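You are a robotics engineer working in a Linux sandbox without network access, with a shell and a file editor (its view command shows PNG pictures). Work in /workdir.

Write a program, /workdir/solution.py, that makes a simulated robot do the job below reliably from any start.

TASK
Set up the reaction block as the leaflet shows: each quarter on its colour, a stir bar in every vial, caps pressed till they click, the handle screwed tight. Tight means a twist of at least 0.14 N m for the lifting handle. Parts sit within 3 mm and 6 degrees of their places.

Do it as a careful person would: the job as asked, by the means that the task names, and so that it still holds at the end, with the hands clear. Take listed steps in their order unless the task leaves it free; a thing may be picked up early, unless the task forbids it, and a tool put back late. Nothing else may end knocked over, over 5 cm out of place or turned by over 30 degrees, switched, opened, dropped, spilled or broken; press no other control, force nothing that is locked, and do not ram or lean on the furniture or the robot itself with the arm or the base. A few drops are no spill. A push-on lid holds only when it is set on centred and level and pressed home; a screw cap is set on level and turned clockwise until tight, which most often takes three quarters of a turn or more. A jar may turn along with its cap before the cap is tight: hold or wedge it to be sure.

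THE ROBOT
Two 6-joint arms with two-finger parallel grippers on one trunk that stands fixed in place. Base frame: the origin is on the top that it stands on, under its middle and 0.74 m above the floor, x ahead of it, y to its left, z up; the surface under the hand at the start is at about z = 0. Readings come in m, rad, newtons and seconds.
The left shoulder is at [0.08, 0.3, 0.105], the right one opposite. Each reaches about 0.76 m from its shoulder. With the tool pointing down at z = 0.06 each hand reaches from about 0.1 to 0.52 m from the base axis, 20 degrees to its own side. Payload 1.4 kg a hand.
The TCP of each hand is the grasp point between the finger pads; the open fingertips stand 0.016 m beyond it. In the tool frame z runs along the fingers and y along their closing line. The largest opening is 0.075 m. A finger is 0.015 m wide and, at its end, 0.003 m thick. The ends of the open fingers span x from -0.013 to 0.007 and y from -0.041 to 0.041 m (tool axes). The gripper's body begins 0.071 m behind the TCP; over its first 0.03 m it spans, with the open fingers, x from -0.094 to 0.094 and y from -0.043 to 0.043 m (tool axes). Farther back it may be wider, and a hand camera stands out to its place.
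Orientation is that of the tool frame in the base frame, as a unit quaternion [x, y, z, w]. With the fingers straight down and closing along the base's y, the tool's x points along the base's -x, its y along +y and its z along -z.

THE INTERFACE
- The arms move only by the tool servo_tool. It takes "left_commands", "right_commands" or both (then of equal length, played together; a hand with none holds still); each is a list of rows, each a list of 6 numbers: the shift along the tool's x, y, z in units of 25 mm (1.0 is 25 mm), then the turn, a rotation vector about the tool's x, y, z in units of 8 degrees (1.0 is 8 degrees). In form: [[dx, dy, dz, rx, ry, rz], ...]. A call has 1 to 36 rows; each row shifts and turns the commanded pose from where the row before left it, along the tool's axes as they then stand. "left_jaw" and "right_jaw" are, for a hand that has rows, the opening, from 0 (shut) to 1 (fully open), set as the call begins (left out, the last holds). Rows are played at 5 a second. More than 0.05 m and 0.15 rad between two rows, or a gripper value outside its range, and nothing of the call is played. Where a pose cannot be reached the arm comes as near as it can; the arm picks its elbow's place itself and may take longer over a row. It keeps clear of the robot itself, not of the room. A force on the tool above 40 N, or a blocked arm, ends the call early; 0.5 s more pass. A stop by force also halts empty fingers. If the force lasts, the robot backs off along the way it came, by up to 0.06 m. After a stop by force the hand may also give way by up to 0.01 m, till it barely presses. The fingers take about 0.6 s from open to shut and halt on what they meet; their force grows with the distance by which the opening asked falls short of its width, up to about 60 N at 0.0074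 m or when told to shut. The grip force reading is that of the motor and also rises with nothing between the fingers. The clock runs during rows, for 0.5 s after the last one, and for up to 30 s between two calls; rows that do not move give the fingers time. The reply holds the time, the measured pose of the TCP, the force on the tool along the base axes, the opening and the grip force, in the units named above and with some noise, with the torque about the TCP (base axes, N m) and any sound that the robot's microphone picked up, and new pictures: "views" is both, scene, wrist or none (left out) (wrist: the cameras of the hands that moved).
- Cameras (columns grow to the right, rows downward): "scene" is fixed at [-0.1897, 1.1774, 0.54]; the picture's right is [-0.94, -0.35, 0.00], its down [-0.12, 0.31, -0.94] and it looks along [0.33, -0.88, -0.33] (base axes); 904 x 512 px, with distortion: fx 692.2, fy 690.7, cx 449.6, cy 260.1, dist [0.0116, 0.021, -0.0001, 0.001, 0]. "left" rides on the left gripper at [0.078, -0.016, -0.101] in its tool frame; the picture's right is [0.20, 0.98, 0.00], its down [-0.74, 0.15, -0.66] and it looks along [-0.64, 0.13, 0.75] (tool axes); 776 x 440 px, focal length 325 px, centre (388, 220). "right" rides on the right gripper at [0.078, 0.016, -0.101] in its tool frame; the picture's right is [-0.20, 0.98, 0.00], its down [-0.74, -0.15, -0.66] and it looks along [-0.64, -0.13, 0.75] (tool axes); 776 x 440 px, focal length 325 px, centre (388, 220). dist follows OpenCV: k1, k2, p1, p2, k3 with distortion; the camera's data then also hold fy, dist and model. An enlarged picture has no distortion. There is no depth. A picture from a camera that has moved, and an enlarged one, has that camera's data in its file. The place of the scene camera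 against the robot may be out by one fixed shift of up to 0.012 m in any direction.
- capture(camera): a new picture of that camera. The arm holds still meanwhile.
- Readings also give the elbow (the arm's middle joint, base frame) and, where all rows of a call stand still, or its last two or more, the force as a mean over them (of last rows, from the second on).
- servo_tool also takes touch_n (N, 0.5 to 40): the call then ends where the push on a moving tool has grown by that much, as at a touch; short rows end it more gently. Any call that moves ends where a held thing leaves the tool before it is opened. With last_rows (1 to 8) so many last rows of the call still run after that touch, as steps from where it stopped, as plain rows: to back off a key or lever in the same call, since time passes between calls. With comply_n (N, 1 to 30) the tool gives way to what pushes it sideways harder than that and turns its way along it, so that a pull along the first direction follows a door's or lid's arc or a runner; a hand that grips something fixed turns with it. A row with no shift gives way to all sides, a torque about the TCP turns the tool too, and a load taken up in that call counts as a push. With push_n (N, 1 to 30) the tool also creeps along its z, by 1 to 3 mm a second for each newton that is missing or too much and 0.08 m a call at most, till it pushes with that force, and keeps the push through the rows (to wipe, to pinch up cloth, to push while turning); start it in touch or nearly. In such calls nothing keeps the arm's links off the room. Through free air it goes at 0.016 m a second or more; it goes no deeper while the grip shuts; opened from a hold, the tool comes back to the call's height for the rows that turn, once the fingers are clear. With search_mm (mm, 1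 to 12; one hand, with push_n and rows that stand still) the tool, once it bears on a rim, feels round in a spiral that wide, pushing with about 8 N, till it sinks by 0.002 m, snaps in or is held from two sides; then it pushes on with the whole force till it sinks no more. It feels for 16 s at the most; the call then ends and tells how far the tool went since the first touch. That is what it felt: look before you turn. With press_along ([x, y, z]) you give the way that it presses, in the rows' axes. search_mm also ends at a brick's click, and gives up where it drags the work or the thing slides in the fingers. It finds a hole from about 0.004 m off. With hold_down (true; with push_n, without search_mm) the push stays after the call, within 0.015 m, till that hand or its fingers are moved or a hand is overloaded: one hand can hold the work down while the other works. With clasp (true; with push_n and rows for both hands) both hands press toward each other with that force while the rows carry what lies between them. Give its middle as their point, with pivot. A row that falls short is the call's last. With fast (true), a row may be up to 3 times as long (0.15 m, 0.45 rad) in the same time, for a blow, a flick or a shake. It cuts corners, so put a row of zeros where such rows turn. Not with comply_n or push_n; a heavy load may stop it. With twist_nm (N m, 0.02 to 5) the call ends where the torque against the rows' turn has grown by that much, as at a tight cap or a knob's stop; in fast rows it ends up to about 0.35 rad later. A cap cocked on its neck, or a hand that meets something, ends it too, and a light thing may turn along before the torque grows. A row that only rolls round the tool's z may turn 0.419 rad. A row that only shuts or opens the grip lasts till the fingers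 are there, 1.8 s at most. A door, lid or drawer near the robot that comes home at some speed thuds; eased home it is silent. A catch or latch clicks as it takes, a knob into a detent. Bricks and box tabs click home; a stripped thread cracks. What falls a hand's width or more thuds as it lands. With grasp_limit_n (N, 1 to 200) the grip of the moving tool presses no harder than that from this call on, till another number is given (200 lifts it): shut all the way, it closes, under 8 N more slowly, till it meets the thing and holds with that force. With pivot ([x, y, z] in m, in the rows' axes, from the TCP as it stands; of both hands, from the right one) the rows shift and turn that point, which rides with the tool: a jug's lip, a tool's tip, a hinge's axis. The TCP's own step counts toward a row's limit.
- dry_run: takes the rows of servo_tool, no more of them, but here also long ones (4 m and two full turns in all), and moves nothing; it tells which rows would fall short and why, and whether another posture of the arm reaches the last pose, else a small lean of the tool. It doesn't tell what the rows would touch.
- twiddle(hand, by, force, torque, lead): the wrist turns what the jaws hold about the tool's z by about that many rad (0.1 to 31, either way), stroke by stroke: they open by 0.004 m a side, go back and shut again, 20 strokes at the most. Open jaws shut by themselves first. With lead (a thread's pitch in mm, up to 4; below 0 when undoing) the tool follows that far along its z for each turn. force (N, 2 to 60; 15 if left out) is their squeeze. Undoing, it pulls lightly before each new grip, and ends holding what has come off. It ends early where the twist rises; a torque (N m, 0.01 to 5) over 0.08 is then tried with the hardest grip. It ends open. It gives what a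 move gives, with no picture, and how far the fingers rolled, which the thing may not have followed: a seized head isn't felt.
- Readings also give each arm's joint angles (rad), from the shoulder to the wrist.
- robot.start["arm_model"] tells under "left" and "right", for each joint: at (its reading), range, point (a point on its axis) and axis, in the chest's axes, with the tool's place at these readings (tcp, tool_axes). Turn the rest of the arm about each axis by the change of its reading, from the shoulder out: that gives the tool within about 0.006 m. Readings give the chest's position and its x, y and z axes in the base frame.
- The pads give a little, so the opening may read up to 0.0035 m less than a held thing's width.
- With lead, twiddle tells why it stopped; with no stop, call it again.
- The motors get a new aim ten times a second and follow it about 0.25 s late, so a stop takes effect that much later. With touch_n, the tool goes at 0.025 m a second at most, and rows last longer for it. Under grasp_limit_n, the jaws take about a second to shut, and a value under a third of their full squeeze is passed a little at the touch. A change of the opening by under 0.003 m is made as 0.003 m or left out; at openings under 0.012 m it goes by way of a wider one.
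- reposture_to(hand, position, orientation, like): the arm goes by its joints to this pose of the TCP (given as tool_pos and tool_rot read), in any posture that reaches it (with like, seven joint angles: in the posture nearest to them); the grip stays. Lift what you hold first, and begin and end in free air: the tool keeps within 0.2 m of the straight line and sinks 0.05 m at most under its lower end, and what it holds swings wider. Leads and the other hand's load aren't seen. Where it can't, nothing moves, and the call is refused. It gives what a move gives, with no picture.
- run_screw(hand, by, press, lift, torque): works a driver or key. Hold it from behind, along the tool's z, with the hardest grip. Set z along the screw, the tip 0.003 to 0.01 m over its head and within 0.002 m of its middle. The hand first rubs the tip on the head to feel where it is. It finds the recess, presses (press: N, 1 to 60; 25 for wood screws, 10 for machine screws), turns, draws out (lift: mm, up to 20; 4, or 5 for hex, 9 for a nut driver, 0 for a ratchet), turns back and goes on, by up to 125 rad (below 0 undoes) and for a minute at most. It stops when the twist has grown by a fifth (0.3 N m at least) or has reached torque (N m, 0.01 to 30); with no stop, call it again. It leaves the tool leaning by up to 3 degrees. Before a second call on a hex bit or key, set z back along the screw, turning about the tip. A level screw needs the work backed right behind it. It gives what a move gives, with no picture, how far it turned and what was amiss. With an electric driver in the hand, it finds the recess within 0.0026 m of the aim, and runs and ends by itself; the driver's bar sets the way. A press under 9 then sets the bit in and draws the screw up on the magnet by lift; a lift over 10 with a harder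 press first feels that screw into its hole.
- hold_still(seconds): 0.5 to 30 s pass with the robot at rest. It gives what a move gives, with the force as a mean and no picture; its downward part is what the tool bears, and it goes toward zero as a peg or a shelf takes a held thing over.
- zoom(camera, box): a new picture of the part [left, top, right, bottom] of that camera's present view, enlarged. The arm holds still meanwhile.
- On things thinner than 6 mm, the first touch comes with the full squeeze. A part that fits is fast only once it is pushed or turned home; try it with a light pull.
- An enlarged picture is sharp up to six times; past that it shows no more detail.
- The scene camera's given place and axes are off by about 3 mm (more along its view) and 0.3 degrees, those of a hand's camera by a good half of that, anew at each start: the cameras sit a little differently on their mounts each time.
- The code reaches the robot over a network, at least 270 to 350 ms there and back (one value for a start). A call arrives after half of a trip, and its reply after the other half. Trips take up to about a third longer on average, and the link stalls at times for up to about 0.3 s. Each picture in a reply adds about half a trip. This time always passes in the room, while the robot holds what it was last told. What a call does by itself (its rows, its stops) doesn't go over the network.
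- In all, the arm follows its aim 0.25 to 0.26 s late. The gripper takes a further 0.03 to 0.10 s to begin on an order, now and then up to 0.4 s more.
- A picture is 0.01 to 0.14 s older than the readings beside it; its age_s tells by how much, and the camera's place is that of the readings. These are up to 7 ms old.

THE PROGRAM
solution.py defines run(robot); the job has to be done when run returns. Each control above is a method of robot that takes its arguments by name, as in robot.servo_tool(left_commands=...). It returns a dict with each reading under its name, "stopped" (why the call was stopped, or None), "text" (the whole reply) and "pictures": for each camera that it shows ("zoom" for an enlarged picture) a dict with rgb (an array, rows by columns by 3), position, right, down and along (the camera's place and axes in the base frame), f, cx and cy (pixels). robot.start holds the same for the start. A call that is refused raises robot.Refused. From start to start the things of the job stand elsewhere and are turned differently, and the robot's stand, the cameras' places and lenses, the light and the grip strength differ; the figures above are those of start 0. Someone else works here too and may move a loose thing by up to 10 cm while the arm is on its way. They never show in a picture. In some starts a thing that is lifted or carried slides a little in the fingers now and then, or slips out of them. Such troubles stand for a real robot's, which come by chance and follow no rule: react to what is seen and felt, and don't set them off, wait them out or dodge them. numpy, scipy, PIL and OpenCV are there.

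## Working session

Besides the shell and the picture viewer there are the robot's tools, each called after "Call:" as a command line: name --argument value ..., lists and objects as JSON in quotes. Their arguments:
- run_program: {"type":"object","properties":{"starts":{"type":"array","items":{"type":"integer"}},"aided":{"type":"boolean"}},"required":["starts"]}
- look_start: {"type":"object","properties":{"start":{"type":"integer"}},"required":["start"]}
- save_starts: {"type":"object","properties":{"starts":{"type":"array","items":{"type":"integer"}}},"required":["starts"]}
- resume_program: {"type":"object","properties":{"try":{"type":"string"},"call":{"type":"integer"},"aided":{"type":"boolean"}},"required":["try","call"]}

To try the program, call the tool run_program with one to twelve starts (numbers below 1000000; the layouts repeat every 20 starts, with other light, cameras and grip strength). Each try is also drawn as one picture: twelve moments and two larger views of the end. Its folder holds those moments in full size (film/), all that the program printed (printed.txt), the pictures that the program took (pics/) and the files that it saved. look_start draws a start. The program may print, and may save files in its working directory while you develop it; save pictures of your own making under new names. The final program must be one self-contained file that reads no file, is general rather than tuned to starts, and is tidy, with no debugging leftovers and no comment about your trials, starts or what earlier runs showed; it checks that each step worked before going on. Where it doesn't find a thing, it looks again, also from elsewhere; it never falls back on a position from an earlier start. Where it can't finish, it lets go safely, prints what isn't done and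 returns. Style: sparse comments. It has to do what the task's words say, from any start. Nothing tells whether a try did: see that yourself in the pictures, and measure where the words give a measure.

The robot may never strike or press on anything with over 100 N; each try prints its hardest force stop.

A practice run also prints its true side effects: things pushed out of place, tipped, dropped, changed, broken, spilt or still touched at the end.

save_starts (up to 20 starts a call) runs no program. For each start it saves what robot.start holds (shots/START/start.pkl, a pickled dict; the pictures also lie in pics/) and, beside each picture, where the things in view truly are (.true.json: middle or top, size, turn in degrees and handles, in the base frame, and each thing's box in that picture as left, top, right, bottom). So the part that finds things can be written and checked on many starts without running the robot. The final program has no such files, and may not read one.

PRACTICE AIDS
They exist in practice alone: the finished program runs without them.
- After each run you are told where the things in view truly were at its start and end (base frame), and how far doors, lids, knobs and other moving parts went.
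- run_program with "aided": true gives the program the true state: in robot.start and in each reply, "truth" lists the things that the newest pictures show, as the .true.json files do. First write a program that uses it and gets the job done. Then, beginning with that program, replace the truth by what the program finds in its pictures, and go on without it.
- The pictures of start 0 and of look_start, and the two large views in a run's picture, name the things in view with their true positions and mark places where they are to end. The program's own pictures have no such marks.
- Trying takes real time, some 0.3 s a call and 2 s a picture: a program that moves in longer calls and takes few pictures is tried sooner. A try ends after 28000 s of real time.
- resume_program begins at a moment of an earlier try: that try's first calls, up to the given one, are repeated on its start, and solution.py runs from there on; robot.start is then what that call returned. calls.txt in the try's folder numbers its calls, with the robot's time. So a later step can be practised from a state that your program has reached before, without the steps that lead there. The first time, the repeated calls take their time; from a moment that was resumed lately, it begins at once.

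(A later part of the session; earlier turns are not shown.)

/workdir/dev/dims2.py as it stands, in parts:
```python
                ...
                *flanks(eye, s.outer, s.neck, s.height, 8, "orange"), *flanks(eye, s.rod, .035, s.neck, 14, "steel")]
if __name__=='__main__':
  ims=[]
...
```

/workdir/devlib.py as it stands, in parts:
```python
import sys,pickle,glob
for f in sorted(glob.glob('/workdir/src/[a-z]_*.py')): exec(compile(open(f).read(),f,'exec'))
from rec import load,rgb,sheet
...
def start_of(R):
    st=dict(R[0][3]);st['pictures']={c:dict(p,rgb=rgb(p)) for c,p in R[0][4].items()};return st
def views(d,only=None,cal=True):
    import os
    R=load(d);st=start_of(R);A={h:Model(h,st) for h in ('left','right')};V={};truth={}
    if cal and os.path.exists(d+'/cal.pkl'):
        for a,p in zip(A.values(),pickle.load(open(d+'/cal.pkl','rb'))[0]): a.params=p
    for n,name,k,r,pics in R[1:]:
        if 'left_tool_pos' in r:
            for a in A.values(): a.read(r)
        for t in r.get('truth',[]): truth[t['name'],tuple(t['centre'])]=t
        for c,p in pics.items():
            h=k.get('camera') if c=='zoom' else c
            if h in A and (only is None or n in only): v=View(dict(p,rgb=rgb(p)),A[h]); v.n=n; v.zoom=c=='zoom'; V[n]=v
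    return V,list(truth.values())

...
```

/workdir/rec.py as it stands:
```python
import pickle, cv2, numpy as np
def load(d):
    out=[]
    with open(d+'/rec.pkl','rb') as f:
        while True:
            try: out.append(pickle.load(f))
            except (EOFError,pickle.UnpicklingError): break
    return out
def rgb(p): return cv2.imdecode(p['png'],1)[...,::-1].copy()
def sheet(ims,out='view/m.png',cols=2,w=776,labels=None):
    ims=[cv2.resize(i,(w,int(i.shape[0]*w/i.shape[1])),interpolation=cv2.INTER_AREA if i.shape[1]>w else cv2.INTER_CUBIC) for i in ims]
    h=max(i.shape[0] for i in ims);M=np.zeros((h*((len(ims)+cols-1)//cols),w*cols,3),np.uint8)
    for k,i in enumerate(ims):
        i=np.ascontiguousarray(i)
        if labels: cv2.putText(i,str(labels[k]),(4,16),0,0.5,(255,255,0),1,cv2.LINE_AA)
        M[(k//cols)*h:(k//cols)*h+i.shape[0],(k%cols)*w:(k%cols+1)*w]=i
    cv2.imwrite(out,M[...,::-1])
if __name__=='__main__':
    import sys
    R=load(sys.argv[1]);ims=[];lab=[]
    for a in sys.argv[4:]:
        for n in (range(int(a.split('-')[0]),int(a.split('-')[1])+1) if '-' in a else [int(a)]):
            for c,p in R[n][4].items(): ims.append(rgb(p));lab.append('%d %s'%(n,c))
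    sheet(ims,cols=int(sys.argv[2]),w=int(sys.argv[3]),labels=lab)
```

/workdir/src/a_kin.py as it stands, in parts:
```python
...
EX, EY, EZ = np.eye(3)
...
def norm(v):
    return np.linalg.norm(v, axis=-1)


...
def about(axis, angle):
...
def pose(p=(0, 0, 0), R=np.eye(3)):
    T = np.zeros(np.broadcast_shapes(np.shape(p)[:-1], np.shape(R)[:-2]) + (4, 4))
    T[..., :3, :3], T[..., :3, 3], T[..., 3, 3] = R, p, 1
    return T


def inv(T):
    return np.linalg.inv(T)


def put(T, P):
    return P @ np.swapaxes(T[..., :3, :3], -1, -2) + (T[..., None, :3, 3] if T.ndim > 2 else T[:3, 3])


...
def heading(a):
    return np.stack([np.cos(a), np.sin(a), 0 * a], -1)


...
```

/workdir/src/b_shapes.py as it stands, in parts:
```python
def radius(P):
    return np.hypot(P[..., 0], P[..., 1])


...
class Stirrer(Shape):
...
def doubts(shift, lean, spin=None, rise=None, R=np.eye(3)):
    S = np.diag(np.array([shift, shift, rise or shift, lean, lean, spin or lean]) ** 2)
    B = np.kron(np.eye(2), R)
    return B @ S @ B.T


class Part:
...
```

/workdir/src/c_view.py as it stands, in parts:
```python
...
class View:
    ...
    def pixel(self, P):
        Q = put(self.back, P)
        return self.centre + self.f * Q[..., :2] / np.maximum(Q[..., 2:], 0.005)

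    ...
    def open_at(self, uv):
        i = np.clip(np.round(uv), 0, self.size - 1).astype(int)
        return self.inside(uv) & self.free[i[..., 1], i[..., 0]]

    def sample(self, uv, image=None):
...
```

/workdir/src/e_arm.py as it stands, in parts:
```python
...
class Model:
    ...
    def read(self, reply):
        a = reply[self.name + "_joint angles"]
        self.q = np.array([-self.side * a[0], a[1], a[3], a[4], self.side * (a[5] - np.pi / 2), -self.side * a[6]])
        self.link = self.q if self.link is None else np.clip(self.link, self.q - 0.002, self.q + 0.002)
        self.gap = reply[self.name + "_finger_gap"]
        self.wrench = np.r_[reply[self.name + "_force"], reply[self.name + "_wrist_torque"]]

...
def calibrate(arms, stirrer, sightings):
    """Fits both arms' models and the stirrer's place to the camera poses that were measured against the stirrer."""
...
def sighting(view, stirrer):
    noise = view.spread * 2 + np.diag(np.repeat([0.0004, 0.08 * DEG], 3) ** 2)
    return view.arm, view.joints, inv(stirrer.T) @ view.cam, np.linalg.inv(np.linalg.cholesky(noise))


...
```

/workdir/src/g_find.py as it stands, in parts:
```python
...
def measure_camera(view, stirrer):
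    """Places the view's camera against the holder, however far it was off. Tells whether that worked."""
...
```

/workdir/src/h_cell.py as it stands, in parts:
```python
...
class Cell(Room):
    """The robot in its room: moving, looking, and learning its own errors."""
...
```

```bash
cd /workdir && cat > dev/data.py <<'E'
import sys;sys.path.insert(0,'/workdir')
from devlib import *
import os
def rundir(s): return sorted(glob.glob(f'/workdir/runs/0[01][089]_start{s}'))[-1]
def prepare(s):
    d=rundir(s);V,T=views(d,cal=False);arms=[V[2].arm,V[18].arm]
    p=Part(Stirrer(),pickle.load(open(d+'/cal.pkl','rb'))[1],doubts(1e-7,1e-7));S=[]
    for n,v in V.items():
        if n>32 and not(s==15 and n<39) and measure_camera(v,p): S.append(sighting(v,p))
    r=calibrate(arms,p,S);r=calibrate(arms,p,S);print(s,r,[a.params[18:21]*1e3 for a in arms],np.degrees(arms[0].params[21:]))
    pickle.dump(([a.params for a in arms],p.T),open(d+'/cal2.pkl','wb'))
def data(s):
    d=rundir(s);R=load(d)
    class Fake: start=start_of(R)
    c=Cell(Fake);P,T=pickle.load(open(d+'/cal2.pkl','rb'));truth={}
    for a,p in zip(c.arms,P): a.params=p
    c.stirrer=Part(Stirrer(),T,doubts(1e-7,1e-7));c.parts=[c.stirrer]
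    for n,name,k,r,pics in R:
        if 'left_tool_pos' in r:
            for a in c.arms: a.read(r)
        for t in r.get('truth',[]): truth[t['name'],tuple(np.round(t['centre'],2)) if 'stirrer' not in t['name'] else 0]=t
        if name=='capture' and n<=32:
            h=k['camera'];v=View(dict(pics[h],rgb=rgb(pics[h])),c.arms[h=='right']);v.n=n;c.views.append(v)
    truth=list(truth.values());t=[t for t in truth if 'stirrer' in t['name']][0];m=np.array(t['centre'])+0.022*heading(np.radians(t['yaw']+90));m[2]=0
    G=T@inv(pose(m,about(2,np.radians(t['yaw']+90))))
    for t in truth: t['p']=put(G,np.array(t['centre']))
    return c,truth,G
if __name__=='__main__':
    for s in range(20): prepare(s)
E
python3 dev/data.py; cat > dev/crops.py <<'E'
from data import *
ims=[];lab=[]
for s in range(20):
    c,truth,G=data(s)
    for t in truth:
        if sys.argv[1] in t['name']:
            vs=[v for v in c.views if all(v.open_at(v.pixel(t['p']+d*.025)) for d in (EX,-EX,EY,-EY,EZ))]
            vs.sort(key=lambda v:norm(v.eye-t['p']))
            for v in vs[:2]:
                u=v.pixel(t['p']);k=v.f/put(v.back,t['p'])[2]*.05
                ims.append(cv2.warpAffine(v.smooth,np.array([[60/k,0,60-u[0]*60/k],[0,60/k,60-u[1]*60/k]]),(120,120),flags=cv2.INTER_CUBIC));lab.append('%d.%d'%(s,v.n))
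            for _ in range(2-len(vs)): ims.append(np.zeros((120,120,3),np.uint8));lab.append(str(s))
sheet(ims,cols=16,w=120,labels=lab)
E
python3 dev/crops.py 'glass vial'
```

```text
0 [2.13 1.23 2.42 2.36 1.58 0.93 1.06 1.08 1.12 1.32] [array([ 0.08, -0.49,  0.6 ]), array([-2.15,  0.71,  0.27])] [0.18 0.05 0.03]
1 [1.44 2.45 0.82 2.24 1.41 1.35 0.75 0.58 0.55 0.65] [array([ 1.28,  0.71, -0.8 ]), array([ 1.19,  0.92, -1.22])] [ 0.15  0.17 -0.04]
2 [1.9  2.79 1.66 1.29 2.42 1.36 0.95 0.77 2.01 0.95] [array([ 0.58,  0.49, -0.21]), array([-1.97, -0.21, -1.27])] [-0.14  0.18 -0.03]
3 [1.85 2.37 1.71 1.58 0.57 0.49 1.44 1.3  1.35 1.72] [array([ 1.09, -0.7 , -0.83]), array([ 0.31,  0.29, -2.02])] [ 0.03 -0.02  0.05]
4 [1.51 2.02 1.04 1.21 0.77 1.54 0.75 1.12 0.97 1.91] [array([-0.58,  0.19,  0.76]), array([ 1.3 ,  0.22, -0.48])] [-0.15  0.12  0.01]
5 [1.35 0.94 0.88 1.83 1.23 2.08 1.36 1.43 2.26 1.92] [array([ 3.19, -0.79, -1.17]), array([ 1.35, -0.08, -0.67])] [0.   0.14 0.01]
6 [0.98 2.05 2.17 0.5  0.97 1.74 1.43 1.17 0.93 1.06] [array([-0.33,  0.15, -0.56]), array([-0.08,  2.  , -0.93])] [0.   0.31 0.  ]
7 [1.68 5.45 1.09 3.01 1.63 0.88 1.04 1.15 1.03 0.65] [array([-1.38, -0.29, -1.29]), array([ 1.39, -0.1 ,  0.18])] [0.04 0.06 0.05]
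8 [0.88 1.94 1.45 1.06 1.48 0.76 1.6  1.08 1.35 1.49] [array([-0.87, -0.57, -1.81]), array([-0.15,  0.99, -1.13])] [0.05 0.06 0.02]
9 [1.99 1.98 1.32 2.33 1.71 1.45 0.78 0.92 0.55 0.64] [array([ 1.55, -0.68, -2.87]), array([ 1.75, -0.24, -0.94])] [0.07 0.12 0.02]
10 [1.17 1.89 1.64 1.22 1.94 0.39 1.01 1.18 1.41 0.78] [array([-0.88,  0.56, -0.65]), array([-0.06,  0.11, -2.  ])] [-0.09  0.08 -0.04]
11 [1.54 4.05 1.76 1.51 1.37 1.52 1.21 1.92 1.41 0.82] [array([-0.56,  0.27, -0.6 ]), array([-0.9 ,  1.61, -1.72])] [ 0.22  0.16 -0.03]
12 [0.95 0.74 0.99 0.93 1.11 1.24 1.77 1.15 1.55 1.49] [array([-0.79, -1.17, -0.08]), array([ 1.01, -0.3 , -2.84])] [-0.07 -0.01  0.06]
13 [1.18 1.53 1.3  1.73 1.19 0.99 0.92 0.63 1.55 0.96] [array([-2.4 , -0.41,  2.7 ]), array([1.12, 0.03, 1.27])] [ 0.05 -0.09  0.03]
14 [0.56 1.35 1.47 0.8  1.47 1.45 1.67 1.18 0.77 2.25] [array([0.13, 0.3 , 2.52]), array([-4.74, -1.11,  2.1 ])] [ 0.13  0.32 -0.02]
15 [1.18 0.86 1.17 0.9  1.66 0.61 1.18] [array([ 0.22,  0.02, -0.67]), array([ 0.85, -0.04, -0.42])] [-0.18  0.02  0.  ]
16 [1.27 1.43 1.61 1.63 0.93 3.23 1.79 0.65 1.49 1.88] [array([-0.15,  1.  , -2.01]), array([ 0.66, -0.88,  2.28])] [-0.15  0.09 -0.06]
17 [1.49 1.16 1.32 1.09 0.94 1.75 1.43 0.81 1.13 0.92] [array([ 0.52, -0.93, -0.57]), array([0.36, 0.02, 1.38])] [ 0.15 -0.09  0.05]
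18 [2.54 1.26 1.02 1.54 1.82 1.6  1.01 1.5  2.01 0.97] [array([ 2.01, -1.18, -1.23]), array([ 0.23, -0.13, -0.66])] [-0.02  0.05  0.05]
19 [0.82 1.09 0.54 0.88 0.76 2.73 4.75 2.18 3.58 1.82] [array([ 1.69,  0.03, -0.56]), array([-0.7 ,  1.41, -1.66])] [ 0.22  0.15 -0.03]
```

View /workdir/view/m.png

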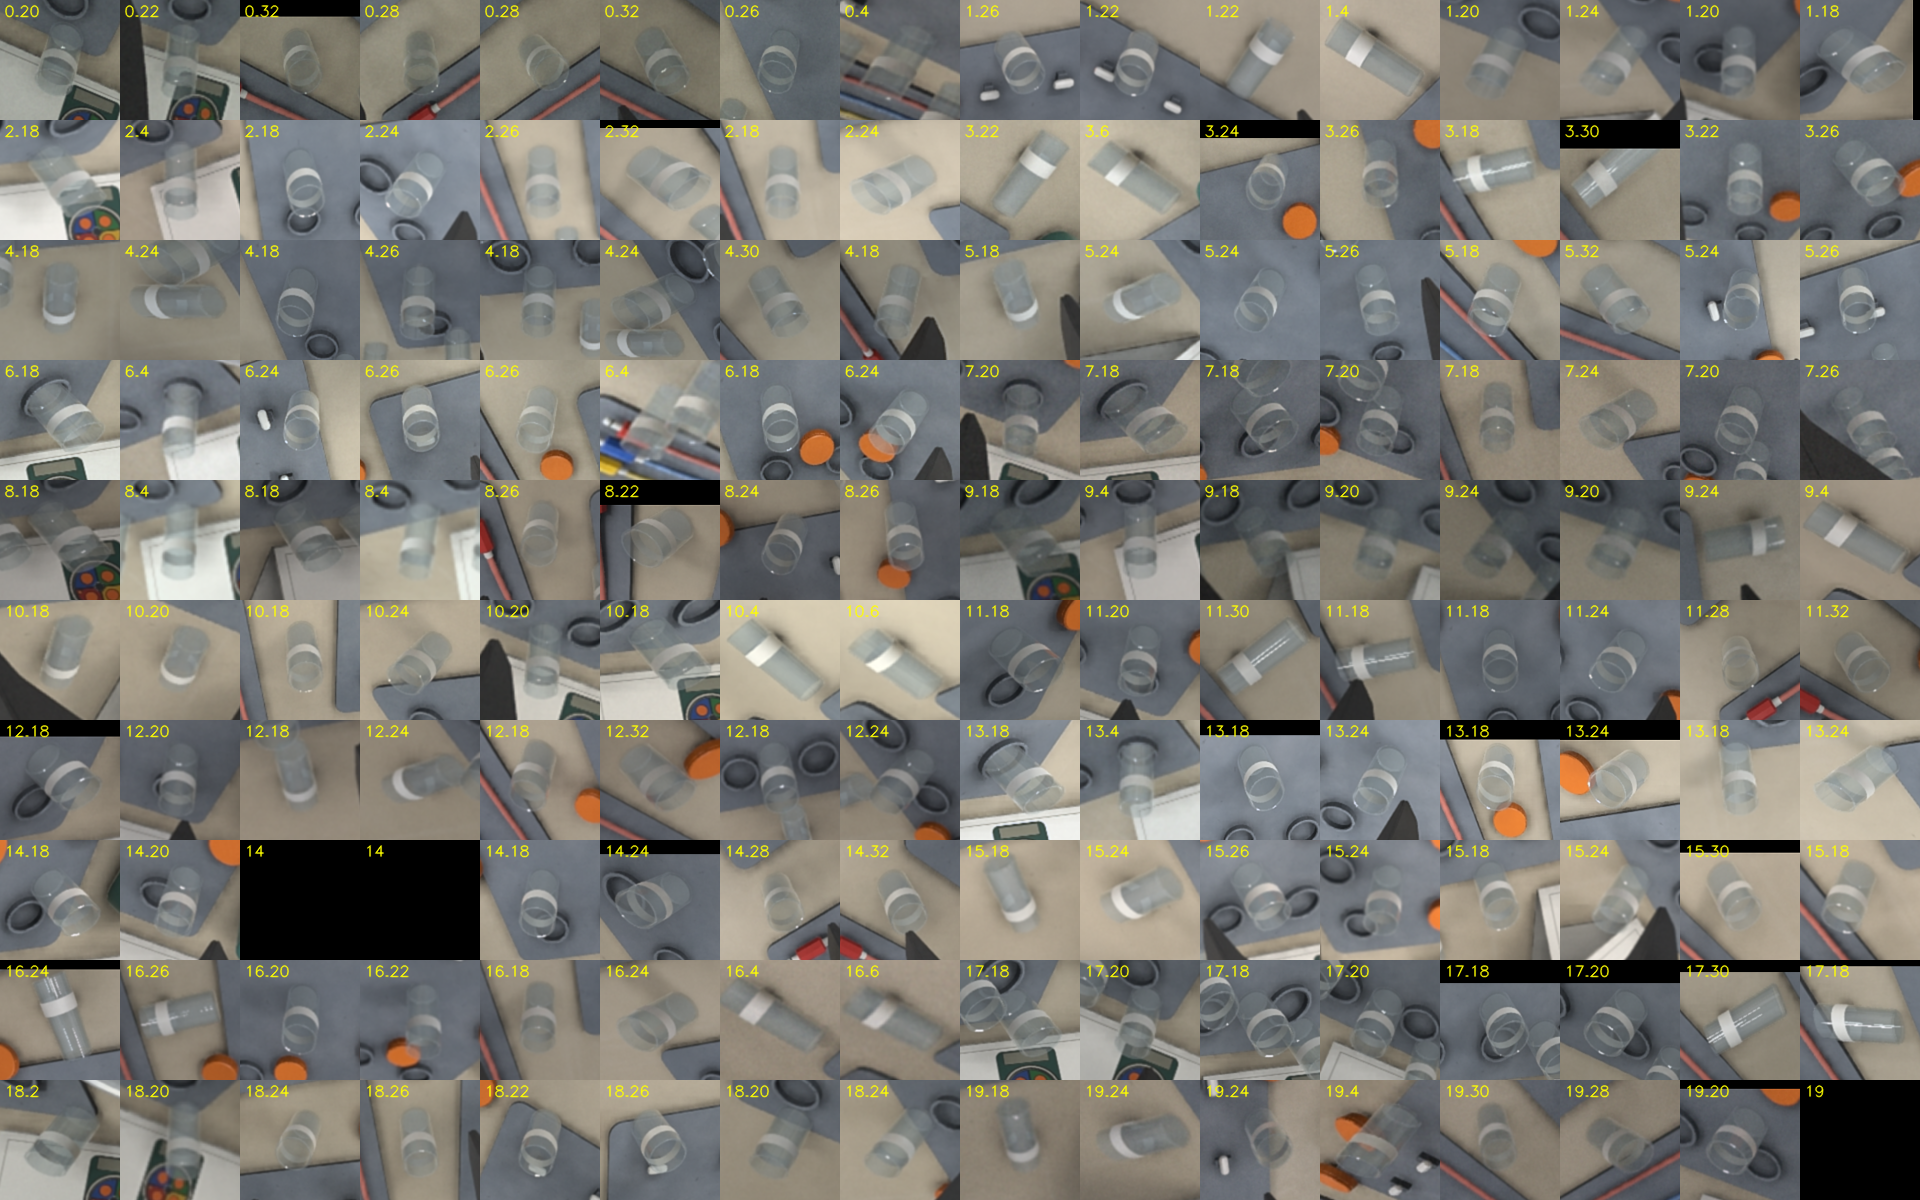

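```bash
cd /workdir && cat > dev/mosaic.py <<'E'
from data import *
def mosaic(c,z=0.,step=.002):
    X,Y=np.meshgrid(np.arange(.68,.05,-step),np.arange(.66,-.62,-step),indexing='ij');P=np.stack([X,Y,0*X+z],-1).reshape(-1,3)
    best=np.full(len(P),9.);out=np.zeros((len(P),3))
    for v in c.views:
        uv=v.pixel(P);d=radius(P-v.eye);ok=v.open_at(uv)&(d<best)&(put(v.back,P)[:,2]>.02)
        out[ok]=v.sample(uv[ok]);best[ok]=d[ok]
    return out.reshape(*X.shape,3).astype(np.uint8)
if __name__=='__main__':
    S=[int(a) for a in sys.argv[1:]];sheet([mosaic(data(s)[0]) for s in S],cols=3,w=640,labels=S)
E
python3 dev/mosaic.py 0 2 4 8 9 10 12 14 16 17 18 19
```

```text
(no output)
```

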